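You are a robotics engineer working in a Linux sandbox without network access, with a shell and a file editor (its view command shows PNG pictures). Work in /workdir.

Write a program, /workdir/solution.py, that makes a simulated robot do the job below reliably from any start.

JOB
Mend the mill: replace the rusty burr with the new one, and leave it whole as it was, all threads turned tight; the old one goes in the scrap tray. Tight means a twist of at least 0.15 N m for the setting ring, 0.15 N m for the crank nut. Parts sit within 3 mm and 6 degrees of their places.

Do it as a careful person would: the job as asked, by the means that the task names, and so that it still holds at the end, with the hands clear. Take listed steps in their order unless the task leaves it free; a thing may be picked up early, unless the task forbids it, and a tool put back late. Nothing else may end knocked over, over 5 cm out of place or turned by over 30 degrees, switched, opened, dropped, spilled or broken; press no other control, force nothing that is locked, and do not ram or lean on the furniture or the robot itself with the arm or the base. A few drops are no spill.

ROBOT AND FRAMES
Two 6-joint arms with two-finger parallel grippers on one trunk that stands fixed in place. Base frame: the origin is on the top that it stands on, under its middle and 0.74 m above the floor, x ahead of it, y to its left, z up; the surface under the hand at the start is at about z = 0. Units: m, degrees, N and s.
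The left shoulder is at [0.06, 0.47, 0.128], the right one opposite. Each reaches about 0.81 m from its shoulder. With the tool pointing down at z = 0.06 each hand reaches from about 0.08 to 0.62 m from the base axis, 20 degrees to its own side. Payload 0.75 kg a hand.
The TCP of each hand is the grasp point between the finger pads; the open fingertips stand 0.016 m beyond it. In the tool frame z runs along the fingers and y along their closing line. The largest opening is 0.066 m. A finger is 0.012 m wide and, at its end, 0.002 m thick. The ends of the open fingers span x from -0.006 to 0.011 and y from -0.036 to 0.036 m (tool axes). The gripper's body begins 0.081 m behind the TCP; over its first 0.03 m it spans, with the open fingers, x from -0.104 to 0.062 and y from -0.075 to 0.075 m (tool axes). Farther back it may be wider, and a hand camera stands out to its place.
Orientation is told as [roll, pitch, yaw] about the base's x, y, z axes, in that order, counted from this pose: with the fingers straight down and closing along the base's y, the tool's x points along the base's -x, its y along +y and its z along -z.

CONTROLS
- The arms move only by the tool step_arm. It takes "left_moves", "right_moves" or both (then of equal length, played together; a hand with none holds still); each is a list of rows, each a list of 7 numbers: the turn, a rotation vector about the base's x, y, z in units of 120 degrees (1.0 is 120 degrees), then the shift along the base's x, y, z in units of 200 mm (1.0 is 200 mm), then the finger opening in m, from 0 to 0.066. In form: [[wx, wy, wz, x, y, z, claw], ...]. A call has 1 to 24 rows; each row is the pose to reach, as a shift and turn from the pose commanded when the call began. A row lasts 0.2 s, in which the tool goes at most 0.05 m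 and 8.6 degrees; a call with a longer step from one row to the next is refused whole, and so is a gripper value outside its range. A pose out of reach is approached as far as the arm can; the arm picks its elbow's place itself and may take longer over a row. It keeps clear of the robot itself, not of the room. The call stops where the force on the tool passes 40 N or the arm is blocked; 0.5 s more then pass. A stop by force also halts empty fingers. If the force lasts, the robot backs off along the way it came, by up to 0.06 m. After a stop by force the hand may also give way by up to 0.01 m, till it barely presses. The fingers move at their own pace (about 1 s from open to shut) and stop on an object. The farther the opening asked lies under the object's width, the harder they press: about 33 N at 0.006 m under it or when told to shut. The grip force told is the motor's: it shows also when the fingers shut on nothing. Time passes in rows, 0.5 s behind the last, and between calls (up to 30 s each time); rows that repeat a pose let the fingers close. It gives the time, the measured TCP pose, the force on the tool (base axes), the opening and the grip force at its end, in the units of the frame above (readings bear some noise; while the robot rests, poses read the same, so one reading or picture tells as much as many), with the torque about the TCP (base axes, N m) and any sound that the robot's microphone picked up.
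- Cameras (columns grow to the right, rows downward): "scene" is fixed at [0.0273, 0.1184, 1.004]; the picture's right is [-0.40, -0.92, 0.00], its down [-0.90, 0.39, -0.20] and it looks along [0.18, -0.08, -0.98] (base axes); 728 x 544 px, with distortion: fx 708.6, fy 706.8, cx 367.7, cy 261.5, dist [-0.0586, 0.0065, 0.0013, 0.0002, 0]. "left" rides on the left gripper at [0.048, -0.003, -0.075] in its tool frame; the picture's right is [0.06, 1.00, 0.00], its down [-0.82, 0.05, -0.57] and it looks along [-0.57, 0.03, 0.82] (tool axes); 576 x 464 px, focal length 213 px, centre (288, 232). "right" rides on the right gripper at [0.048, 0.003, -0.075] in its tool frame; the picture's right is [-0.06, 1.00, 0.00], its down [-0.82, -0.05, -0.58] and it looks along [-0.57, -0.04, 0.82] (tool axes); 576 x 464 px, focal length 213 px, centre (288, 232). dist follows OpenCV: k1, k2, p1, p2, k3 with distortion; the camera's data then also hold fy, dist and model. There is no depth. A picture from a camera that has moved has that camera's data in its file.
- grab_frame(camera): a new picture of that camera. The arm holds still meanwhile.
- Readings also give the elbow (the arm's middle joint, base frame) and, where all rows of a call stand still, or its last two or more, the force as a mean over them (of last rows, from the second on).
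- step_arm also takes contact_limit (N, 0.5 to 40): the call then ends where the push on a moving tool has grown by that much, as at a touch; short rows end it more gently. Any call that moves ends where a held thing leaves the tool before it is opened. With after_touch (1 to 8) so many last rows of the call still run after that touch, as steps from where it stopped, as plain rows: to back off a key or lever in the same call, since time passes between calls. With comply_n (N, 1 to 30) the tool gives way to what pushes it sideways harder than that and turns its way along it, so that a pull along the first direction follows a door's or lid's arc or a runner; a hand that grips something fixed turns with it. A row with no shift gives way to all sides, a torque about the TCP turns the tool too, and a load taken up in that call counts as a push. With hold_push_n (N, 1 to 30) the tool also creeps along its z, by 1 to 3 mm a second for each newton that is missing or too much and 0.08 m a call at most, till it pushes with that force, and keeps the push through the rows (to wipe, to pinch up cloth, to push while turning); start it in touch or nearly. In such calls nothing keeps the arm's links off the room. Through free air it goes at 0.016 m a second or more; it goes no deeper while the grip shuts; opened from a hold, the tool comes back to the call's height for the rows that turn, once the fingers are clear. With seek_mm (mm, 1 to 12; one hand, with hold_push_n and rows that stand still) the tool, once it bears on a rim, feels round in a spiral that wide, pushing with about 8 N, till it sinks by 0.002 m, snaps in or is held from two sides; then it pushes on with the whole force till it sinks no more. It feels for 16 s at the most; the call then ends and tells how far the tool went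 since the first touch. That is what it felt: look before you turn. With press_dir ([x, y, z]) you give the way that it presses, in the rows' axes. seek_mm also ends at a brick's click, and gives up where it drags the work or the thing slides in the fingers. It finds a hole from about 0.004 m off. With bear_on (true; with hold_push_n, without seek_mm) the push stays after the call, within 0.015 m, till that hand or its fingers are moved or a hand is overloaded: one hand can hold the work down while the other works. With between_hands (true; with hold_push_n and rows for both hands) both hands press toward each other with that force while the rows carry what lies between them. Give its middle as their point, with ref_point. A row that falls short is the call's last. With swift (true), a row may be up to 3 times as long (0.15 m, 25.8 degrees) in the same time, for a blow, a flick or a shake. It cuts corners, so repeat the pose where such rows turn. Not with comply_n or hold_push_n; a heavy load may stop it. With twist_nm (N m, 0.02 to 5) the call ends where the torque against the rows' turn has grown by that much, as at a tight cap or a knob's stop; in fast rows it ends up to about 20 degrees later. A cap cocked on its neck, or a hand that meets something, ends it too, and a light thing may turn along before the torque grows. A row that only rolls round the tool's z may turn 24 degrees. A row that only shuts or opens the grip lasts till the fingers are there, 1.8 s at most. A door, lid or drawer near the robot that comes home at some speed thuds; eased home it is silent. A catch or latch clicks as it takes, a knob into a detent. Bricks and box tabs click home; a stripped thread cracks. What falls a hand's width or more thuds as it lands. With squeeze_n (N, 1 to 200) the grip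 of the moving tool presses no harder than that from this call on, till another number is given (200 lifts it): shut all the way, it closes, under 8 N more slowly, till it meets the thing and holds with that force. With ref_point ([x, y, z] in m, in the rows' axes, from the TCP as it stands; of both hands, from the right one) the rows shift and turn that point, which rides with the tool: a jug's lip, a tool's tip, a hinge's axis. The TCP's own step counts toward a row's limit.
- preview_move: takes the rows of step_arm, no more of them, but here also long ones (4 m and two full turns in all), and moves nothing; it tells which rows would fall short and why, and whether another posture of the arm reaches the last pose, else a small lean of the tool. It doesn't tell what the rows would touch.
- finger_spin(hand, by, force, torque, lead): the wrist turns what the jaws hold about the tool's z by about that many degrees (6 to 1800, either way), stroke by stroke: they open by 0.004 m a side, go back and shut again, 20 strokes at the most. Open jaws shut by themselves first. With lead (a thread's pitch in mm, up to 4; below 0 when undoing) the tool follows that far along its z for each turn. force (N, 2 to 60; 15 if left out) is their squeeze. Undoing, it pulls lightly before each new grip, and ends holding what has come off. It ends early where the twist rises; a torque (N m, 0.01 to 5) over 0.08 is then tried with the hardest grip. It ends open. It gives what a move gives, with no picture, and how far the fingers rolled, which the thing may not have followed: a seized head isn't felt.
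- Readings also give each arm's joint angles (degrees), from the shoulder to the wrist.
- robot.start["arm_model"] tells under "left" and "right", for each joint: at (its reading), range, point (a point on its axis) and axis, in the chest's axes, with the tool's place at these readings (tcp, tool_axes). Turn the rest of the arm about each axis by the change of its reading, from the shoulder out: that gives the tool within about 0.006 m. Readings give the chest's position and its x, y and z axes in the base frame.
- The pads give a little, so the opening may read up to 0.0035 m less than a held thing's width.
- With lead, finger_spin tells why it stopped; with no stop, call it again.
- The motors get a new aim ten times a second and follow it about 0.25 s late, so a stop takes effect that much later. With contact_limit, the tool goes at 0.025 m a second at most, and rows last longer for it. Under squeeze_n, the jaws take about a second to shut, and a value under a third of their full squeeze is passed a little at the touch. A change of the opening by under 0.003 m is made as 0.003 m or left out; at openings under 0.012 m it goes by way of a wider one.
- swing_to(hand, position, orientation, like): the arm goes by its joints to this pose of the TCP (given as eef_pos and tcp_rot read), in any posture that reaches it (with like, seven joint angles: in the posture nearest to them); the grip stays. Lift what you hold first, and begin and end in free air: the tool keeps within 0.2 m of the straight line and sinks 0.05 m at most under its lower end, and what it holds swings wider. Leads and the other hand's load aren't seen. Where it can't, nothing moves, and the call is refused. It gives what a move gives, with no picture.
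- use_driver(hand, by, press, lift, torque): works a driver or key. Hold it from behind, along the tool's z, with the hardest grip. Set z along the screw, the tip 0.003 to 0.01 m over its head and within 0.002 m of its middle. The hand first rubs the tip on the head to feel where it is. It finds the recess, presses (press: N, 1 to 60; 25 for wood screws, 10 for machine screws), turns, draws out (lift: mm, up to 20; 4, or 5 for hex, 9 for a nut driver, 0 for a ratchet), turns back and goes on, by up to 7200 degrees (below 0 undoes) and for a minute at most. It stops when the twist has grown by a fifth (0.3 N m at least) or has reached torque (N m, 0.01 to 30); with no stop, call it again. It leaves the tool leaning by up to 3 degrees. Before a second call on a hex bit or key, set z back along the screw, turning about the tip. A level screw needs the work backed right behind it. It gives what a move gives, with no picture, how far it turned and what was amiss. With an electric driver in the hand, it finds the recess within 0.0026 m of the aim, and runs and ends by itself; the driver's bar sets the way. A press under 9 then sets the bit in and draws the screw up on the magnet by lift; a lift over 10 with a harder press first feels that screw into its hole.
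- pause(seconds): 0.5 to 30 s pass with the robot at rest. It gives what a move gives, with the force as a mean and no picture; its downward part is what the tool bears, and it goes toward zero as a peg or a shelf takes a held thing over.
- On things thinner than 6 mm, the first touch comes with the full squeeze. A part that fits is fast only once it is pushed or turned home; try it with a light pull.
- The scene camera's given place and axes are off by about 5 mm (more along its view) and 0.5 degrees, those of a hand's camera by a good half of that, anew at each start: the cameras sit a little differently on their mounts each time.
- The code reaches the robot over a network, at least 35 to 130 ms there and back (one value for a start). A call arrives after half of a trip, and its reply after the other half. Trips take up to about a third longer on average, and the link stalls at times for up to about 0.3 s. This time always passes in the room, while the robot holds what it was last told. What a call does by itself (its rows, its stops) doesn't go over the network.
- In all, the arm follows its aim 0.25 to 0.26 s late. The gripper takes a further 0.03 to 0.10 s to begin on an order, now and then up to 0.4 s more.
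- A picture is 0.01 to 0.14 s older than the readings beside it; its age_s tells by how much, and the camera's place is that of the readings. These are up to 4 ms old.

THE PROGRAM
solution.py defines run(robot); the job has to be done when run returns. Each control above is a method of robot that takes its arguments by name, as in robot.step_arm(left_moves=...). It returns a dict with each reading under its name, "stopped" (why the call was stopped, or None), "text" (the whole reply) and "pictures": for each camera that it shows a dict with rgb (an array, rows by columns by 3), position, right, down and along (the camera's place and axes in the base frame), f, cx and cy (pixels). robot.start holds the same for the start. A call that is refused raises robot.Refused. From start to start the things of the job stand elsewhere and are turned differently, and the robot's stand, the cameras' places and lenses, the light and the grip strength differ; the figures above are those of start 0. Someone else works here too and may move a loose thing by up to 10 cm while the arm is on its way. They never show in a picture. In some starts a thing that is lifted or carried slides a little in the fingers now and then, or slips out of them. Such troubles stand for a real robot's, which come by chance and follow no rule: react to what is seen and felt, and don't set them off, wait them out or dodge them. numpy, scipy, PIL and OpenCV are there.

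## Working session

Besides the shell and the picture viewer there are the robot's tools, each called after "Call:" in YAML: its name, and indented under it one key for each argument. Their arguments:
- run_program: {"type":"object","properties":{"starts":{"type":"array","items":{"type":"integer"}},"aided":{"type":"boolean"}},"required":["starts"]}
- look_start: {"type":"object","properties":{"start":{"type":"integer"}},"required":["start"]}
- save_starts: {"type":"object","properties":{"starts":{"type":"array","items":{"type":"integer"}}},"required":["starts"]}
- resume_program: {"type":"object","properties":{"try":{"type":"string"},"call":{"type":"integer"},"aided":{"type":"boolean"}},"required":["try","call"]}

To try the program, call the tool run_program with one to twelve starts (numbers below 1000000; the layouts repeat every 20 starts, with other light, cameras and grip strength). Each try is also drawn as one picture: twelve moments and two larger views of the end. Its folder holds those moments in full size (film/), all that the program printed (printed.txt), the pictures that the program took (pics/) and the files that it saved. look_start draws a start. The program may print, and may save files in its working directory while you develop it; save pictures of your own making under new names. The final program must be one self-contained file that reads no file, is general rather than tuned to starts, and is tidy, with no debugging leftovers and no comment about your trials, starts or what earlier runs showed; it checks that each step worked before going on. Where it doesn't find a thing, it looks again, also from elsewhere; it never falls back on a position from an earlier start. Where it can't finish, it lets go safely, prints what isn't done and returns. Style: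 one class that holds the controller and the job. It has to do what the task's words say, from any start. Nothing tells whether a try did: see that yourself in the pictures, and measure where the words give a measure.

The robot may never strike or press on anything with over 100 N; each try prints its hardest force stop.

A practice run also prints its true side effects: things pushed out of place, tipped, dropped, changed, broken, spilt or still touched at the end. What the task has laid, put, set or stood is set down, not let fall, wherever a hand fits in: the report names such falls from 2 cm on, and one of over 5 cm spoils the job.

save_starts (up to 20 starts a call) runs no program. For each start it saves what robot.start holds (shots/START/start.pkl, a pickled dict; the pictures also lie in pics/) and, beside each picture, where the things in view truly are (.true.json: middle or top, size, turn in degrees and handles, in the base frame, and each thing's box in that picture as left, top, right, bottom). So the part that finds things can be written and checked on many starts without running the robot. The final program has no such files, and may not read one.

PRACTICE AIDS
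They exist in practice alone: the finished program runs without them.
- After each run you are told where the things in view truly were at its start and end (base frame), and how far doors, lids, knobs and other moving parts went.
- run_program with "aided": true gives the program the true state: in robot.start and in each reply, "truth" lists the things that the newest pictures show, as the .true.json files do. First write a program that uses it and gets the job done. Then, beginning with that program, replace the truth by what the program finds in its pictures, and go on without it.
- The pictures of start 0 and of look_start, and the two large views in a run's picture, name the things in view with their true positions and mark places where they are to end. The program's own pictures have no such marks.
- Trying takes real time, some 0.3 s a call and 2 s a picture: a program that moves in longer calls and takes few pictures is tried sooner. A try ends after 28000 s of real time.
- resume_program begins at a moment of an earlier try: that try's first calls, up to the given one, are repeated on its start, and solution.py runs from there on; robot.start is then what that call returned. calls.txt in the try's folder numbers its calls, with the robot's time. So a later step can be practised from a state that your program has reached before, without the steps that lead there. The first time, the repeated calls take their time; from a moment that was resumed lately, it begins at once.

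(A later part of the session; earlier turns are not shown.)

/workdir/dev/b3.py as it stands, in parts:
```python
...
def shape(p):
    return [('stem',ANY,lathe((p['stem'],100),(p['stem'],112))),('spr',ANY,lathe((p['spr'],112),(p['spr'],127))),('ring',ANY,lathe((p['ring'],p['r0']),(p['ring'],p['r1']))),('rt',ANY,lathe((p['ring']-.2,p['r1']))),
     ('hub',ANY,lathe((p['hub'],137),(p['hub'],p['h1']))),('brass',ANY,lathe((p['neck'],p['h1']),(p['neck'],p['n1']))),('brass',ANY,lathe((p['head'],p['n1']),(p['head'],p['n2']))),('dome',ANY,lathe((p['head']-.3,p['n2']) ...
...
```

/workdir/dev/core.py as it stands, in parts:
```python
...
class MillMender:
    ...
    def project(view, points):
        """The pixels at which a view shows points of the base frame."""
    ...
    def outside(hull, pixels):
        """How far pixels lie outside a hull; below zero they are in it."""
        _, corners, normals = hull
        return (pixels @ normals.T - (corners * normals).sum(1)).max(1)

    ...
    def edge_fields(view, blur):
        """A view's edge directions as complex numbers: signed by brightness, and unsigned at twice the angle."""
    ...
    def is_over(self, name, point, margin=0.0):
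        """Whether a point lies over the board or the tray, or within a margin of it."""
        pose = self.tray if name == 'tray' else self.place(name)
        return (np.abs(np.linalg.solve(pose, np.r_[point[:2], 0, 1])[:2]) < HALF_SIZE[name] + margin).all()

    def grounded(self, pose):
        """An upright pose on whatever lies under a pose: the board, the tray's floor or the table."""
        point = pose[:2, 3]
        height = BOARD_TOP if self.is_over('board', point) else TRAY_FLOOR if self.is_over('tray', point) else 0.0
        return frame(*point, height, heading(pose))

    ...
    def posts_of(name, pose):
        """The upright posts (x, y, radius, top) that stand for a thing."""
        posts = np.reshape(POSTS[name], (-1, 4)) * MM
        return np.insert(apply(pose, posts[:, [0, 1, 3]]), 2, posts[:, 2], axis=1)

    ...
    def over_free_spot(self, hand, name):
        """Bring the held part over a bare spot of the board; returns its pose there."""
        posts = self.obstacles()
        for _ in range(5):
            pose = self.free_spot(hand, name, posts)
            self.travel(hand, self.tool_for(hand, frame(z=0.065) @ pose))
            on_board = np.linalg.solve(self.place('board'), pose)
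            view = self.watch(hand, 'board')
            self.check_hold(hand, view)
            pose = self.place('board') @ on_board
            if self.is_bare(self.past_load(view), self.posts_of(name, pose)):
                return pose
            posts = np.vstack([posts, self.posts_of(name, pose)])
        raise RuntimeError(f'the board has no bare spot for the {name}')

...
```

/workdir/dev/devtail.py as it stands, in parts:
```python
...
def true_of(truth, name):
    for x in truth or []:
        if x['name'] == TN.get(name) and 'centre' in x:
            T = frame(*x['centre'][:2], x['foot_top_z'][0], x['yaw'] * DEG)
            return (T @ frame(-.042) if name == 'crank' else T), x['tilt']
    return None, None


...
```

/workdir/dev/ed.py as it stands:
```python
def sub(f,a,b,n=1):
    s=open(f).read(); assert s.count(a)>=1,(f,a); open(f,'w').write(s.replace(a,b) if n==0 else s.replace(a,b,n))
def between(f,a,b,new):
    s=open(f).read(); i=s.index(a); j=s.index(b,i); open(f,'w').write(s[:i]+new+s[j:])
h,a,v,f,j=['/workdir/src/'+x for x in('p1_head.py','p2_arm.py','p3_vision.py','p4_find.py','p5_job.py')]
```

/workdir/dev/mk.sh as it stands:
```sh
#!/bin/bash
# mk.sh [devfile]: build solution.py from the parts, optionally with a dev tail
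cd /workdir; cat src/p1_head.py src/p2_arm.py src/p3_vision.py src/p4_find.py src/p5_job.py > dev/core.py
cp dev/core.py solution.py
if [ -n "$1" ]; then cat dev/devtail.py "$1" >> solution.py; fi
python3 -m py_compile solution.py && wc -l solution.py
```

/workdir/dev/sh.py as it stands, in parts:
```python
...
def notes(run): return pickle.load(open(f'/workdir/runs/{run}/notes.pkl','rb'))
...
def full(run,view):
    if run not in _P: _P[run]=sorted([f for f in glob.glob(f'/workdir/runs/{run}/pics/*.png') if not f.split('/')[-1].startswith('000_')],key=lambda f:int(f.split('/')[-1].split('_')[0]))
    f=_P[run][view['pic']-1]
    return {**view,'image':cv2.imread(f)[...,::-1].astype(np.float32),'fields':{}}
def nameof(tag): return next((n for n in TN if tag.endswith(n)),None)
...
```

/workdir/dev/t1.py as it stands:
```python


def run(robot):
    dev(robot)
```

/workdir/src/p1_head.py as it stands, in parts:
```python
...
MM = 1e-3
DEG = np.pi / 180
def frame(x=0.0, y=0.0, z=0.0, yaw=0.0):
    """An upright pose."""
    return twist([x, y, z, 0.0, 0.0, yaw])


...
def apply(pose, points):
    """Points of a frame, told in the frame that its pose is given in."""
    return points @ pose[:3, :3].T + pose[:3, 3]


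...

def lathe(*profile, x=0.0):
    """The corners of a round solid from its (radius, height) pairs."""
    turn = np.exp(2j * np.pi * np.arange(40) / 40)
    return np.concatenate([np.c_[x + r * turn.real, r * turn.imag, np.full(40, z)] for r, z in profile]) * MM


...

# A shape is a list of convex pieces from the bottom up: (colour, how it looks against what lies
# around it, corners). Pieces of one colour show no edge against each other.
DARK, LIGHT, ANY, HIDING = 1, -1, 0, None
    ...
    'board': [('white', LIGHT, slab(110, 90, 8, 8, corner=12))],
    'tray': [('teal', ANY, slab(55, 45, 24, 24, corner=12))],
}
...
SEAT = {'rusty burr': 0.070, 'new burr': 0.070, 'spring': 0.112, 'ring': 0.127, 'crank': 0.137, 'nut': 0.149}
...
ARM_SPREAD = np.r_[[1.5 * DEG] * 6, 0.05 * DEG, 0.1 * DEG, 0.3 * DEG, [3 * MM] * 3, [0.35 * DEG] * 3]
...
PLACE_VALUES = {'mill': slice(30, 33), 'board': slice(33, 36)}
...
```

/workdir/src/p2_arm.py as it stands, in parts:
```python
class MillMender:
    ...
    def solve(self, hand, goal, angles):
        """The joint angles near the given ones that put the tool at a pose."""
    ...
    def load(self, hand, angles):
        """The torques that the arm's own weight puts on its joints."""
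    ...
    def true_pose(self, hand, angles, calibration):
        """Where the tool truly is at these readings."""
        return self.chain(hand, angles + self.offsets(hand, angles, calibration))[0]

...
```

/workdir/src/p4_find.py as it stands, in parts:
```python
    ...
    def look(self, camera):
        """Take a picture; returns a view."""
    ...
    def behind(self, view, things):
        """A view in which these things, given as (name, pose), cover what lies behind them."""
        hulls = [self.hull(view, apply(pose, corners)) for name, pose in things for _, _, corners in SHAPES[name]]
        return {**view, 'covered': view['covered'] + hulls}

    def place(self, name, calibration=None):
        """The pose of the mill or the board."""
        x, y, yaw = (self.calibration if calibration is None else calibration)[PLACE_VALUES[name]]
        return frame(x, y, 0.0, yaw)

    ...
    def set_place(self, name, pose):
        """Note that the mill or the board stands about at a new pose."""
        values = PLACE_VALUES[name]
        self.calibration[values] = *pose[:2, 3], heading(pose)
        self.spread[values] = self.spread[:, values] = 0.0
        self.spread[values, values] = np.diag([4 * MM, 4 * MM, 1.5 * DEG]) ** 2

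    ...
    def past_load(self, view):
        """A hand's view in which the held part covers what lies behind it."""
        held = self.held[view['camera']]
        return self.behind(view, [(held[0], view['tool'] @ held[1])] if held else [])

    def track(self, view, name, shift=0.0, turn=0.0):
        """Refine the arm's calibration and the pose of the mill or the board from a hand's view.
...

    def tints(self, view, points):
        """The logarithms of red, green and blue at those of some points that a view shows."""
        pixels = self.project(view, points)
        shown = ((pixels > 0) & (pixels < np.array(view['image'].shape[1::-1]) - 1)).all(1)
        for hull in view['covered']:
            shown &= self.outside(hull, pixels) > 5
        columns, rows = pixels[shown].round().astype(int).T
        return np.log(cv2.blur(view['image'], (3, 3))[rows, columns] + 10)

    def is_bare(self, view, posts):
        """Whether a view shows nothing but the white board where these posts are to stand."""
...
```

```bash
            self.settle(hand, pose, 0.7 * MM)
            self.fingers(hand, 0.025)
            self.fingers(hand, OPEN)
            self.move(hand, above)
            self.look_at_crank(hand)

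    def grip_in_mill(self, hand, name, lean):
        """Grip a part where it sits in the mill, leaning by so much; returns the part's pose."""
        if name == 'crank':
            on_mill = np.linalg.solve(self.look_at_crank(hand), self.mill())
        else:
            self.hover(hand, name)
            on_mill = np.linalg.solve(self.seat(name), self.mill())
        yaw = self.yaw_at(hand, name, self.seat(name))
        self.fingers(hand, WIDTH[name] + 0.016)
        grasp = self.grasp(name, self.seat(name), yaw, lean)
        above = self.reachable(hand, frame(z=0.192 - grasp[2, 3]) @ grasp)
        self.move(hand, above)
        self.settle(hand, above, 1 * MM)
        self.move(hand, *self.line(above, grasp), pace=0.012)
        self.watch(hand)
        self.settle(hand, self.grasp(name, self.seat(name), yaw, lean))
        self.shut_on(hand, name, SQUEEZE[name])
        return self.mill() @ np.linalg.inv(on_mill)

    def lift_off(self, hand):
        """Draw the held part up off the shaft."""
        name, _ = self.held[hand]
        place = self.on_shaft(hand, SHAFT_TOP + (0.016 if name == 'crank' else 0.010))
        self.slide(hand, place, place[2, 3], pace=0.008)
        self.settle(hand, self.tool_for(hand, place), 1.5 * MM)
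        self.check_hold(hand, self.watch(hand))

    def slip_on(self, hand, name):
        """Put the held part over the shaft's tip and down to its seat, or to the start of its thread."""
        if name in THREAD:
            self.unscrewed[name] = THREAD[name]
        if name == 'crank':
            self.crank_turn = 0.0
        rest = self.seat(name)[2, 3]
        place = frame(*self.mill()[:2, 3], SHAFT_TOP + 0.018, self.yaw_at(hand, name, self.mill()))
        self.travel(hand, self.tool_for(hand, place))
        for offset in np.array([(0, 0), (1.5, 0), (-1.5, 0), (0, 1.5), (0, -1.5), (3, 0), (-3, 0)]) * MM:
            self.check_hold(hand, self.watch(hand))
            place = self.on_shaft(hand, SHAFT_TOP + 0.005) @ frame(*offset)
            self.move(hand, self.tool_for(hand, place))
            self.settle(hand, self.tool_for(hand, place))
            if self.slide(hand, place, rest - 0.004) < min(rest + 0.004, SHAFT_TOP - 0.0035):
                self.mounted.append(name)
                self.let_go(hand)
                return
            self.slide(hand, place, SHAFT_TOP + 0.010)
        raise RuntimeError(f'the {name} does not go onto the shaft')

    def carry_mill(self, hand, goal):
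        """Lift the mill a little by its tight nut and stand it at a goal, unless it stands there."""
        for _ in range(3):
            if np.linalg.norm((goal - self.mill())[:2, 3]) < 0.01:
                return
            self.grip_in_mill(hand, 'nut', max(self.lean_for(hand, 'nut', place) for place in (self.mill(), goal)))
            start, up = self.tool(hand), frame(z=0.016)
            handle = np.linalg.solve(self.mill(), start)
            end = frame(*goal[:2, 3], 0.0, heading(self.mill())) @ handle
            try:
                self.move(hand, *self.line(start, up @ start), *self.line(up @ start, up @ end), pace=0.004, rest=2)
                self.move(hand, *self.line(up @ end, end), pace=0.002, rest=1)
            finally:
                self.set_place('mill', self.tool(hand) @ np.linalg.inv(handle))
            self.draw_back(hand, 'nut')
            self.watch(hand)
        raise RuntimeError('the mill does not stay where it is put')

    # ---- threads

    def wrist_roll(self, hand):
        """How far the hand is turned anticlockwise from the middle of its range."""
        return -SIDE[hand] * self.aim[hand][5]

    def torque(self, hand):
        """The twist that the tool feels, anticlockwise seen from above."""
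        return self.reading[hand + '_torque'][2]

    def grip_thread(self, hand, name, roll, squeeze):
        """Take a new grip on the nut or the ring with the wrist at a roll; returns the grip's height on the part."""
        foot = self.seat(name)[2, 3]

        def grasp(higher):
            yaw = self.bearing(hand, self.mill()) + self.wrist_roll(hand)
            return self.reachable(hand, self.pointing_down((*self.mill()[:2, 3], foot + GRASP[name] + higher), yaw))

        for _ in range(3):
            self.release(hand, name)
            self.move(hand, *self.line(self.tool(hand), grasp(0.004)), pace=0.012)
            self.roll(hand, roll - self.wrist_roll(hand))
            self.watch(hand)
            self.settle(hand, grasp(0.0))
            self.shut_on(hand, name, squeeze)
            self.note('grip', None, None, 0, hand=hand, goal=foot + GRASP[name])
            if abs(self.tool(hand)[2, 3] - foot - GRASP[name]) < 0.0035:
                break
        self.aim[hand] = self.motors(hand)
        return self.tool(hand)[2, 3] - foot

    def turn_thread(self, hand, name, angle):
        """Turn the gripped nut or ring, anticlockwise seen from above, and keep count."""
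        self.roll(hand, angle)
        self.unscrewed[name] += angle
        self.note('turn', None, None, 0, hand=hand, turned=self.unscrewed[name])

    def shift_aim(self, hand, height):
        """Let the arm aim a little higher or lower; against something firm, it pushes about 1 N a millimetre."""
        self.aim[hand] = self.solve(hand, frame(z=height) @ self.chain(hand, self.aim[hand])[0], self.aim[hand])

    def draw_back(self, hand, name):
        """Open the fingers round the nut or the ring and draw them up."""
        self.release(hand, name)
        self.rise(hand, 0.205)

    def comes_free(self, hand, name, grip_height):
        """Try whether the unscrewed part lifts off; if the mill comes along, set it back."""
        level = self.tool(hand)[2, 3]
        for _ in range(5):
            self.shift_aim(hand, 0.003)
            self.ease(hand)
            if self.tool(hand)[2, 3] - level > 0.003:
                break
        view = self.behind(self.look(hand), [(name, self.seat(name))])
        spread = np.diag([1 * MM, 1 * MM, 3 * MM, 2 * DEG, 2 * DEG, 2 * DEG]) ** 2
        mill, quality, _ = self.fit([view], SHAPES['mill'], self.mill(), spread, (6, 4, 3, 2, 1.5))
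        self.note('lifted mill', view, mill, quality, hand=hand, goal=level)
        if self.tool(hand)[2, 3] - level > 0.003 and mill[2, 3] < 0.002:
            self.take_hold(hand, name, frame(*self.mill()[:2, 3], self.tool(hand)[2, 3] - grip_height))
            return True
        self.move(hand, frame(z=level - self.tool(hand)[2, 3] - 0.002) @ self.tool(hand), rest=1)
        return False

    def unscrew(self, hand, name):
        """Undo the nut or the ring stroke by stroke, till it comes off its thread."""
        self.hover(hand, name)
        total = THREAD[name] + 100 * DEG
        stroke = total / np.ceil(total / (2 * ROLL_LIMIT))
        for _ in range(14):
            tight = self.unscrewed[name] < 60 * DEG
            grip_height = self.grip_thread(hand, name, ROLL_LIMIT - stroke, 200 if tight else SQUEEZE[name])
            if tight:
                self.shift_aim(hand, -0.008)
                for _ in range(4):
                    self.turn_thread(hand, name, 15 * DEG)
                self.aim[hand] = self.motors(hand)
            while self.wrist_roll(hand) < ROLL_LIMIT - 5 * DEG:
                step = min((110 if self.unscrewed[name] < THREAD[name] - np.pi else 45) * DEG,
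                           ROLL_LIMIT - self.wrist_roll(hand))
                self.shift_aim(hand, LEAD[name] * step)
                self.turn_thread(hand, name, step)
                if self.unscrewed[name] > THREAD[name] and self.torque(hand) < -0.14:
                    break
            if self.unscrewed[name] > THREAD[name] and self.comes_free(hand, name, grip_height):
                return
        raise RuntimeError(f'the {name} does not come off its thread')

    def screw_down(self, hand, name, short=-np.inf):
        """Run the nut or the ring down its thread till it seats, or till it is so far short of its seat."""
        self.hover(hand, name)
        for _ in range(14):
            if self.unscrewed[name] < short + DEG:
                return
            self.grip_thread(hand, name, ROLL_LIMIT, SQUEEZE[name])
            self.shift_aim(hand, -0.006)
            while self.wrist_roll(hand) > 5 * DEG - ROLL_LIMIT and self.unscrewed[name] > short + DEG:
                step = np.clip(self.unscrewed[name] - 100 * DEG, 10 * DEG, 110 * DEG)
                self.turn_thread(hand, name, -min(step, self.wrist_roll(hand) + ROLL_LIMIT))
                if self.torque(hand) > 0.14 and self.unscrewed[name] < np.pi:
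                    self.unscrewed[name] = 0.0
                    return
        raise RuntimeError(f'the {name} does not seat')

    def tighten(self, hand, name):
        """Turn the seated nut or ring tight, bearing down so that the mill stays put.

        The twist that is read holds up to 0.06 N m of the arm's friction. A weak grip slips at a lower twist.
        """
        self.grip_thread(hand, name, 60 * DEG, 200)
        self.shift_aim(hand, -0.012)
        felt = []
        for _ in range(20):
            self.turn_thread(hand, name, -6 * DEG)
            felt.append(self.torque(hand))
            if len(felt) > 1 and np.mean(felt[-2:]) > 0.29 or len(felt) > 9 and np.mean(felt[-5:]) > 0.22:
                self.unscrewed[name] = 0.0
                return
        raise RuntimeError(f'the {name} does not get tight')

    # ---- the job

    def bring_near(self):
        """If the mill stands too far off for work on its threads, carry it to the nearest free place in reach."""
        if self.distance('right', self.mill()) > THREAD_REACH:
            others = self.posts_of('new burr', self.standing['new burr'])
            places = [frame(x, y) @ self.mill() for x in np.arange(-30, 1) * 0.005 for y in np.arange(-20, 11) * 0.005]
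            places = [place for place in places
                      if self.distance('right', place) < THREAD_REACH - 0.015 and self.distance('left', place) < 0.56
                      and not any(self.is_over(name, place[:2, 3], 0.09) for name in HALF_SIZE)
                      and self.apart(self.posts_of('mill', place), others) > 0.04]
            if places:
                self.carry_mill('right', min(places, key=lambda place: np.linalg.norm(place - self.mill())))

    def take_off(self, name):
        """Take a part off the mill and stand it on the board."""
        hand = 'right'
        if name in THREAD and name in self.mounted:
            self.unscrew(hand, name)
        elif name in self.mounted:
            self.take_hold(hand, name, self.grip_in_mill(hand, name, self.lean_for(hand, name, self.mill())))
        elif not self.held[hand]:
            self.locate(hand, name)
            return
        if self.held_pose(hand)[2, 3] < SHAFT_TOP + 0.005 and self.is_on_shaft(hand):
            self.lift_off(hand)
        self.put_down(hand, name)
        score, _ = self.search(self.look(hand), name, self.standing[name], 0.012)[0]
        self.note('there ' + name, None, None, 0, score=score)
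        if score < 0.12:
            self.locate(hand, name)

    def is_on_shaft(self, hand):
        """Whether the held part is round the shaft."""
        offset = (self.held_pose(hand) - self.mill())[:3, 3]
        return np.hypot(*offset[:2]) < 0.008 and offset[2] < SHAFT_TOP + 0.005

    def scrap(self):
        """Lift the rusty burr out of the mill with the left hand and stand it in the tray."""
        hand, name = 'left', 'rusty burr'
        self.park('right')
        if name in self.mounted:
            self.calibrate(hand)
            self.take_hold(hand, name, self.grip_in_mill(hand, name, self.lean_for(hand, name, self.mill())))
            self.lift_off(hand)
        elif not self.held[hand] and not self.is_scrapped():
            self.pick_up(hand, name)
        if self.held[hand]:
            self.put_down(hand, name)
        self.park(hand)
        if not self.is_scrapped():
            raise RuntimeError('the rusty burr does not show in the tray')

    def put_on(self, name):
        """Fetch a part and put it on the shaft; one that is still held from a failed try is gripped anew."""
        hand = 'right'
        if self.held[hand]:
            self.put_down(hand, name)
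        if name not in self.mounted:
            self.pick_up(hand, name)
            self.slip_on(hand, name)
        self.sits(self.hover(hand, name), name)

    def screw_tight(self, name):
        """Screw the ring or the nut down and tight. The crank is set straight just before the nut clamps it."""
        hand = 'right'
        if name == 'nut' and self.unscrewed[name] > 0:
            self.screw_down(hand, name, 40 * DEG)
            self.draw_back(hand, name)
            self.set_crank(hand)
        self.screw_down(hand, name)
        self.tighten(hand, name)
        self.draw_back(hand, name)
        self.sits(self.watch(hand), name)

    def finish(self):
        """Stand the mill where it stood, look it over and take the hands away."""
        self.carry_mill('right', self.home)
        self.look_at_crank('right')
        self.park('right')

    def steps(self):
        """The job, step by step: what is to be done, and the call that does it."""
        steps = [('find the things', self.survey), ('bring the mill into reach', self.bring_near)]
        steps += [(f'take off the {name}', self.take_off, name) for name in ('nut', 'crank', 'ring', 'spring')]
        steps.append(('scrap the rusty burr', self.scrap))
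        for name in ('new burr', 'spring', 'ring', 'crank', 'nut'):
            steps.append((f'put on the {name}', self.put_on, name))
            if name in THREAD:
                steps.append((f'screw the {name} tight', self.screw_tight, name))
        return steps + [('leave the mill in its place', self.finish)]

    def recover(self):
        """After a mishap: note what has slipped from the fingers, draw the hands up and look round again."""
        for hand in SIDE:
            if self.held[hand] and not self.grips(hand, self.held[hand][0]):
                name = self.held[hand][0]
                if self.is_on_shaft(hand):
                    self.mounted.append(name)
                else:
                    self.standing[name] = self.grounded(self.held_pose(hand))
                self.held[hand] = None
            self.aim[hand] = self.motors(hand)
            if not self.held[hand] and self.opening[hand] == 0:
                self.fingers(hand, self.reading[hand + '_width'] + 0.016)
            self.rise(hand, TRAVEL)
        if self.home is not None:
            self.survey_again()

    def attempt(self, action, *arguments):
        """Do a step, with more tries after a mishap; tells whether it got done."""
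        for tries in range(5):
            try:
                if tries:
                    self.recover()
                action(*arguments)
                return True
            except (RuntimeError, np.linalg.LinAlgError, self.robot.Refused) as trouble:
                print(f'Trouble: {trouble}')
        return False

    def give_up(self):
        """Set down what is held and take the hands away."""
        self.recover()
        for hand in SIDE:
            if self.held[hand]:
                self.put_down(hand, self.held[hand][0])
            self.park(hand)

    def mend(self):
        """Do the job, or say what is left of it."""
        steps = self.steps()
        while steps and self.attempt(*steps[0][1:]):
            steps.pop(0)
        if steps:
            self.attempt(self.give_up)
            print('Not done:', ', '.join(step[0] for step in steps))


def run(robot):
    MillMender(robot).mend()
EOF
cat > /tmp/e4.py <<'EOF'
exec(open('/workdir/dev/ed.py').read())
sub(a,"    def stretch(",'''    def distance(self, hand, pose):
        """How far a pose is from a shoulder, seen from above."""
        return np.linalg.norm(pose[:2, 3] - self.shoulder(hand)[:2])

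    def stretch(''')
sub(h,"# How far the threaded parts rise","""# Ways in which a part may slide in the fingers: forward and up in millimetres, and its tilt in degrees.
SLIDES = [(3, 0, 0), (-3, 0, 0), (6, 0, 0), (-6, 0, 0), (0, -3, 0), (0, -6, 0), (0, 0, 6), (0, 0, -6), (0, 0, 12), (0, 0, -12)]
# How far the threaded parts rise""")
sub(j,"if self.held_pose(hand)[2, 3] < SHAFT_TOP + 0.005 and self.is_on_shaft(hand):","if self.is_on_shaft(hand):")
d='/workdir/dev/devtail.py'
sub(d,"""        def f(**k):""","""        if name == 'Refused': return s.r.Refused

        def f(**k):""")
sub(d,"""                action(*arguments)
                m.checkpoint""","""                if not m.attempt(action, *arguments):
                    m.attempt(m.give_up); raise RuntimeError('gave up')
                m.checkpoint""")
sub(d,"    def checkpoint(s, index):","""    def recover(s):
        s.P('RECOVER'); print('recover at call', s.robot.n, file=sys.stderr); MillMender.recover(s)

    def checkpoint(s, index):""")
sub(d,"'mill', s.calibration[30:] * [1e3, 1e3, 1 / DEG])","'mill', s.calibration[30:] * ([1e3, 1e3, 1 / DEG] * 2))")
sub(d,"if name in ('mill', 'crank') else","if name in ('mill', 'crank', 'board') else")
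EOF
python3 /tmp/e4.py; dev/mk.sh dev/t1.py; python3 -m pyflakes dev/core.py 2>&1 | head
```

```text
inspect burr  .52 .34 .50 .44 .38 .33 .59 .39 .29 .16 .47 .34 .52 .36 .57 .48
inspect crank  .62 .58 .43 .59 .65 .66 .64 .58 .61 .61
inspect nut  .67 .61 .55 .59 .01 .69 .54 .63 .55
inspect ring  .62 .58 .69 .60 .64 .62 .66 .56 .63 .57
inspect spring  .36 .36 .36 .34 .48 .36 .31 .10 .31 .09 .29 .15 .53 .46 .39 .53
inspected burr  .72 .65 .70 .75 .45 .69 .75 .52
inspected crank  .75 .57 .78 .79 .49
inspected nut  .75 .78 .83 .74
inspected ring  .72 .67 .85 .75 .54
inspected spring  .60 .55 .68 .69 .59
1600 solution.py
python3.13: No module named pyflakes
```

```bash
cd /workdir; cat > dev/c1.py <<'EOF'
import sys; A=sys.argv[1:]; sys.argv=['x']; exec(open('/workdir/dev/sh.py').read().split("if __name__")[0])
def state(run,idx):
    for f in glob.glob(f'/workdir/runs/{run}/ck_*.pkl'):
        i,n,s=pickle.load(open(f,'rb'))
        if i==idx: return n,s
class R(MillMender):
    def note(s,tag,view,pose,q,**k): s.last=(q,k.get('surprise'),pose,k)
def setup(run):
    N=notes(run); m=R.__new__(R); m.__dict__.update(state(run,1)[1]); m.unscrewed={'nut':0.,'ring':0.}
    m.calibration=np.zeros(36); m.spread=np.diag(np.r_[ARM_SPREAD,ARM_SPREAD,np.zeros(6)]**2)
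    for p in PLACE_VALUES: m.set_place(p,[n for n in N if n['tag']==p][0]['pose'])
    m.spread[30:,30:]+=np.tile(np.diag([.01,.01,0])**2,(2,2)); m.tray=[n for n in N if n['tag']=='tray'][0]['pose'].copy(); m.tray[2,3]=0
    return m,N
if __name__=='__main__':
  for run in A:
    m,N=setup(run); t=time.time()
    V=[full(run,n['view']) for n in N if n['tag']=='mill' and n['view']['camera']=='right'][:8]
    q=[m.track(x,'mill') for x in V]; print(run,np.round(q,2).tolist(),'%.0fs'%(time.time()-t))
    m.mounted=[]; last=None
    for n in N:
        W=n['view']
        if W['camera']=='right' and (n['tag'].startswith('held') and abs(n['pose'][2,3]-.073)<.012 or n['tag'].startswith('inspect ')) and W['call']!=last:
            last=W['call']; name=nameof(n['tag']); X=full(run,W)
            m.held['right']=(name,np.linalg.solve(W['tool'],n['pose'])) if n['tag'].startswith('held') else None
            z0=m.true_pose('right',W['motors'],m.calibration)[2,3]; qq=m.track(X,'board',2*MM,2.5*DEG); B=true_of(W['truth'],'board')[0]
            P=true_of(W['truth'],name)[0]; out=f"  {W['call']} {n['tag'][:12]:12s} q{m.last[0]:.2f} S{m.last[1]:.0f} dz {(X['tool'][2,3]-z0)*1e3:.1f} berr {(m.place('board')-B)[:2,3]*1e3}"
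            if m.held['right']:
                p=X['tool']@m.held['right'][1]; out+=f' zerr {(p-P)[2,3]*1e3:.1f}'
                m.is_bare(m.past_load(X),m.posts_of(name,m.grounded(p))); out+=f" bare {m.last[3]['odd']}/{m.last[3]['of']}"
                for o in SEAT:
                    O=true_of(W['truth'],o)[0]
                    if O is not None and abs(O[2,3]-.008)<.002:
                        m.is_bare(m.past_load(X),m.posts_of('spring',frame(*(m.place('board')-B)[:3,3])@O)); out+=f" {o} {m.last[3]['odd']}/{m.last[3]['of']}"
            print(out)
EOF
python3 dev/c1.py 028_start16 028_start9 028_start6 028_start13 028_start11 028_start15 2>&1 | sed -E 's/  +/ /g; s/\[ /[/g'
```

```text
028_start16 [0.94, 0.88, 0.84, 0.95, 0.93, 0.93, 0.83, 0.92] 4s
028_start9 [0.91, 0.88, 0.85, 0.91, 0.91, 0.89, 0.84, 0.88] 4s
 146 held nut q0.76 S0 dz -0.0 berr [-4.0 9.7] zerr 4.7 bare 0/194 new burr 0/114
 183 held crank q0.82 S8 dz -0.6 berr [2.7 8.2] zerr 10.2 bare 0/158 new burr 0/0 nut 0/0
 278 held ring q0.86 S1 dz 0.1 berr [2.3 8.5] zerr 2.5 bare 0/182 new burr 0/39 crank 85/116 nut 0/0
 285 held ring q0.86 S0 dz 0.0 berr [2.3 8.3] zerr 2.1 bare 0/185 new burr 0/49 crank 79/115 nut 0/0
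 292 held ring q0.86 S0 dz 0.1 berr [2.6 8.5] zerr 1.9 bare 0/184 new burr 0/44 crank 83/116 nut 0/0
 331 held spring q0.77 S3 dz -0.4 berr [2.1 8.5] zerr 0.6 bare 0/113 new burr 17/112 crank 0/0 nut 75/115
 402 inspect new q0.88 S1 dz -0.0 berr [1.8 8.9]
 404 inspect new q0.91 S2 dz -0.2 berr [2.3 8.6]
 418 held new bur q0.82 S1 dz -0.1 berr [1.9 8.7] zerr 1.5 bare 0/122 spring 0/0 ring 103/116 crank 0/0 nut 71/115
 448 inspect spri q0.86 S1 dz 0.1 berr [1.8 8.9]
 450 inspect spri q0.97 S0 dz -0.0 berr [2.6 8.8]
 485 inspect ring q0.89 S2 dz 0.2 berr [2.1 8.4]
 487 inspect ring q0.94 S0 dz -0.0 berr [2.1 7.8]
 607 inspect cran q0.91 S2 dz -0.2 berr [1.8 8.2]
 609 inspect cran q0.89 S1 dz -0.1 berr [2.4 7.9]
028_start6 [0.91, 0.87, 0.77, 0.92, 0.88, 0.92, 0.8, 0.89] 4s
 153 held nut q0.99 S4 dz -0.5 berr [-3.2 4.2] zerr 1.0 bare 0/190 new burr 2/112
 192 held crank q0.85 S4 dz 0.1 berr [1.5 3.7] zerr 9.8 bare 0/159 new burr 0/0 nut 79/111
028_start13 [0.69, 0.71, 0.73, 0.8, 0.71, 0.7, 0.63, 0.74] 4s
 149 held nut q0.94 S1 dz 0.2 berr [-5.2 -2.8] zerr 0.0 bare 0/206 new burr 0/0
028_start11 [0.78, 0.74, 0.72, 0.82, 0.74, 0.79, 0.72, 0.8] 4s
 132 held nut q0.78 S4 dz -0.4 berr [-7.7 -2.5] zerr -0.5 bare 0/199 new burr 1/115
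 162 held crank q0.87 S4 dz 0.3 berr [-4.1 -2.6] zerr 9.8 bare 0/153 new burr 0/0 nut 0/0
 169 held crank q0.88 S0 dz 0.0 berr [-4.1 -2.6] zerr 9.5 bare 0/154 new burr 0/0 nut 0/0
 176 held crank q0.88 S0 dz 0.0 berr [-4.3 -2.5] zerr 9.5 bare 0/158 new burr 0/0 nut 0/0
 269 held ring q1.00 S0 dz -0.0 berr [-4.1 -6.7] zerr -0.0 bare 0/189 new burr 0/0 crank 0/0 nut 0/0
 276 held ring q0.99 S0 dz -0.0 berr [-4.0 -6.4] zerr -0.0 bare 0/192 new burr 0/0 crank 0/0 nut 0/0
 283 held ring q0.99 S0 dz 0.0 berr [-3.9 -6.6] zerr 0.2 bare 0/183 new burr 0/0 crank 0/0 nut 0/0
 324 held spring q0.83 S3 dz 0.1 berr [-3.9 -3.0] zerr 0.9 bare 0/112 new burr 0/7 ring 106/116 crank 0/0 nut 62/115
 402 inspect new q0.85 S1 dz -0.0 berr [-4.4 -3.1]
 404 inspect new q0.82 S0 dz 0.0 berr [-4.2 -3.0]
 416 held new bur q0.91 S0 dz 0.0 berr [-3.8 -2.8] zerr 1.7 bare 0/143 spring 28/111 ring 89/102 crank 0/0 nut 0/0
 443 inspect spri q0.92 S0 dz -0.0 berr [-4.0 -2.8]
 445 inspect spri q0.91 S0 dz -0.1 berr [-4.1 -3.0]
 480 inspect ring q0.89 S1 dz 0.1 berr [-3.3 -3.1]
 482 inspect ring q0.94 S0 dz -0.0 berr [-3.8 -3.8]
 614 inspect cran q0.94 S0 dz -0.0 berr [-4.2 -3.6]
 616 inspect cran q0.86 S0 dz 0.0 berr [-4.0 -3.5]
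 650 inspect nut q0.95 S2 dz -0.1 berr [-4.6 -3.3]
 652 inspect nut q0.92 S0 dz 0.0 berr [-4.9 -3.4]
028_start15 [0.91, 0.92, 0.87, 0.93, 0.87, 0.9, 0.82, 0.9] 4s
 150 held nut q0.93 S3 dz 0.4 berr [-1.9 -4.7] zerr 0.8 bare 0/200 new burr 0/60
 183 held crank q0.87 S2 dz 0.3 berr [0.2 -4.6] zerr 10.4 bare 0/169 new burr 0/0 nut 0/0
 190 held crank q0.87 S0 dz 0.0 berr [0.1 -4.5] zerr 10.0 bare 0/179 new burr 0/0 nut 0/0
 197 held crank q0.84 S0 dz 0.1 berr [0.3 -4.4] zerr 18.5 bare 0/176 new burr 0/0 nut 0/0
 286 held ring q0.89 S5 dz 0.4 berr [-0.8 -3.9] zerr 1.1 bare 0/230 new burr 0/0 crank 0/0 nut 0/2
 293 held ring q0.89 S5 dz 0.3 berr [-0.8 -3.9] zerr 1.4 bare 0/228 new burr 0/0 crank 0/0 nut 0/2
 332 held spring q0.93 S2 dz -0.1 berr [-1.8 -4.3] zerr -1.2 bare 88/113 new burr 0/46 ring 7/8 crank 0/0 nut 79/116
 399 inspect new q0.97 S1 dz -0.1 berr [-0.5 -3.8]
 401 inspect new q0.92 S2 dz -0.1 berr [-0.2 -3.6]
 413 held new bur q0.92 S1 dz -0.1 berr [-0.4 -3.9] zerr 1.2 bare 0/162 ring 0/0 crank 104/115 nut 70/113
 440 inspect spri q0.96 S1 dz -0.0 berr [-0.4 -4.3]
 442 inspect spri q0.90 S0 dz -0.0 berr [-0.8 -4.3]
 448 inspect spri q0.96 S0 dz -0.0 berr [-0.8 -4.7]
 450 inspect spri q0.91 S0 dz 0.0 berr [-1.0 -4.8]
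 456 inspect spri q0.96 S0 dz 0.0 berr [-0.6 -4.5]
 458 inspect spri q0.91 S0 dz -0.0 berr [-0.9 -4.8]
```

```bash
cd /workdir; cat > dev/c2.py <<'EOF'
exec(open('/workdir/dev/c1.py').read().split("if __name__=='__main__':\n  for")[0])
def feat(m,view,p,r=.022):
    g=np.stack(np.meshgrid(np.arange(-30,31,1.),np.arange(-30,31,1.),0),-1).reshape(-1,3)*MM; g=g[np.hypot(g[:,0],g[:,1])<r]+p
    g=g[[m.is_over('board',x,-.004) for x in g]]
    if not len(g): return None
    px=m.project(view,g); ok=((px>0)&(px<[575,463])).all(1)
    for h in view['covered']: ok&=m.outside(h,px)>5
    if ok.sum()<300: return None
    c,rw=px[ok].round().astype(int).T; e=np.abs(m.edge_fields(view,1.0)[1][rw,c])
    return [int(100*(e>t).mean()) for t in (.3,.5,.7,.85)]
neg=[];pos={}
for run in A:
    m,N=setup(run); m.calibration=np.r_[state(run,1)[1]['calibration'],m.calibration[33:]]; m.spread[:33,:33]=state(run,1)[1]['spread']; m.spread[:33,33:]=0; m.spread[33:,:33]=0
    m.mounted=[]; last=None
    for n in N:
        W=n['view']
        if W['camera']=='right' and n['tag'].startswith('held') and abs(n['pose'][2,3]-.073)<.012 and W['call']!=last:
            last=W['call']; name=nameof(n['tag']); X=full(run,W); m.held['right']=(name,np.linalg.solve(W['tool'],n['pose']))
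            m.track(X,'board',2*MM,2.5*DEG); B=true_of(W['truth'],'board')[0]; X=m.past_load(X)
            neg.append((feat(m,X,m.grounded(X['tool']@m.held['right'][1])[:3,3]),run[9:],W['call']))
            for o in SEAT:
                O=true_of(W['truth'],o)[0]
                if O is not None and abs(O[2,3]-.008)<.002:
                    x=feat(m,X,(m.place('board')-B)[:3,3]+O[:3,3])
                    if x: pos.setdefault(o,[]).append(x)
print(sorted([x for x in neg if x[0]],reverse=True)[:14],len(neg))
for o in pos: print(o,sorted(pos[o])[:8])
EOF
python3 dev/c2.py 028_start{1,6,7,8,9,11,12,13,15,17} 2>&1 | sed -E 's/  +/ /g; s/\[ /[/g'
```

```text
[([74, 63, 48, 32], '15', 332), ([32, 20, 8, 0], '9', 418), ([24, 15, 2, 0], '11', 416), ([24, 14, 1, 0], '1', 411), ([17, 0, 0, 0], '9', 331), ([12, 7, 1, 0], '8', 190), ([12, 7, 1, 0], '8', 183), ([12, 7, 1, 0], '8', 176), ([12, 6, 2, 0], '12', 178), ([12, 4, 0, 0], '12', 303), ([12, 4, 0, 0], '12', 296), ([12, 0, 0, 0], '9', 285), ([11, 6, 2, 0], '12', 192), ([11, 5, 0, 0], '15', 197)] 60
new burr [[0, 0, 0, 0], [39, 22, 12, 5], [52, 36, 24, 14], [53, 45, 31, 17], [56, 37, 22, 9], [57, 39, 22, 9], [57, 40, 22, 9], [58, 39, 25, 14]]
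crank [[37, 32, 26, 16], [40, 36, 30, 23], [49, 36, 28, 21], [53, 43, 32, 23], [54, 41, 30, 19], [56, 46, 38, 27], [63, 57, 49, 42], [84, 71, 55, 44]]
nut [[25, 15, 4, 0], [56, 42, 30, 20], [57, 46, 33, 23], [57, 46, 36, 22], [60, 47, 35, 23], [62, 47, 34, 20], [69, 61, 52, 37], [70, 58, 47, 36]]
ring [[47, 40, 34, 25], [54, 45, 29, 23], [56, 43, 27, 17], [56, 50, 41, 30], [57, 44, 32, 20], [60, 45, 32, 21], [61, 48, 35, 20], [62, 47, 37, 27]]
spring [[38, 29, 22, 14], [42, 37, 33, 26], [46, 41, 36, 29], [53, 46, 37, 28]]
```

```bash
cd /workdir; cat > /tmp/e5.py <<'EOF'
exec(open('/workdir/dev/ed.py').read())
s=open(f).read(); s=s[:s.index("    def tints(")]
s+='''    def pixels_of(self, view, points):
        """The rows and columns of those points that a view shows clear of what covers it."""
        pixels = self.project(view, points)
        shown = ((pixels > 0) & (pixels < np.array(view['image'].shape[1::-1]) - 1)).all(1)
        for hull in view['covered']:
            shown &= self.outside(hull, pixels) > 5
        return tuple(pixels[shown].round().astype(int).T[::-1])

    def is_bare(self, view, posts):
        """Whether a hand's view shows the board bare round these posts, apart from what is known to stand there."""
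        grid = apply(self.place('board'), level_grid(104, 84, 8))
        grid = grid[(np.linalg.norm(grid[:, None, :2] - posts[:, :2], axis=2) < posts[:, 2] + 0.014).any(1)]
        view = self.behind(self.past_load(view), [('pegs', self.place('board')), *self.standing.items()])
        sharp = np.abs(self.edge_fields(view, 1.0)[1][self.pixels_of(view, grid)]) > 0.85
        self.note('bare', None, None, 0, odd=sharp.sum(), of=len(sharp))
        return sharp.sum() < 8

    def is_scrapped(self):
        """Whether the scene camera shows something rusty in the teal tray."""
        view = self.look('scene')
        red, green, _ = np.log(view['image'][self.pixels_of(view, apply(self.tray, level_grid(48, 38, 14)))] + 10).T
        rusty = red - green - np.median(red - green) > 0.4
        self.note('scrapped', None, None, 0, odd=rusty.sum(), of=len(rusty))
        return rusty.sum() > 60
'''
open(f,'w').write(s)
sub(j,"self.is_bare(self.past_load(view), self.posts_of(name, pose))","self.is_bare(view, self.posts_of(name, pose))")
sub(h,"def lathe(*profile, x=0.0):","def lathe(*profile, x=0.0, y=0.0):")
sub(h,"np.c_[x + r * turn.real, r * turn.imag,","np.c_[x + r * turn.real, y + r * turn.imag,")
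sub(h,"# A shape is a list",'''def level_grid(half_x, half_y, z):
    """Points two millimetres apart on a level rectangle."""
    return np.stack(np.meshgrid(np.arange(-half_x, half_x + 1, 2), np.arange(-half_y, half_y + 1, 2), z), -1).reshape(-1, 3) * MM


# A shape is a list''')
sub(h,"    'tray': [('teal'","    'pegs': [('peg', ANY, lathe((4, 8), (4, 17), y=y)) for y in (-43, 43)],\n    'tray': [('teal'")
EOF
python3 /tmp/e5.py; dev/mk.sh dev/t1.py
```

```text
1604 solution.py
```

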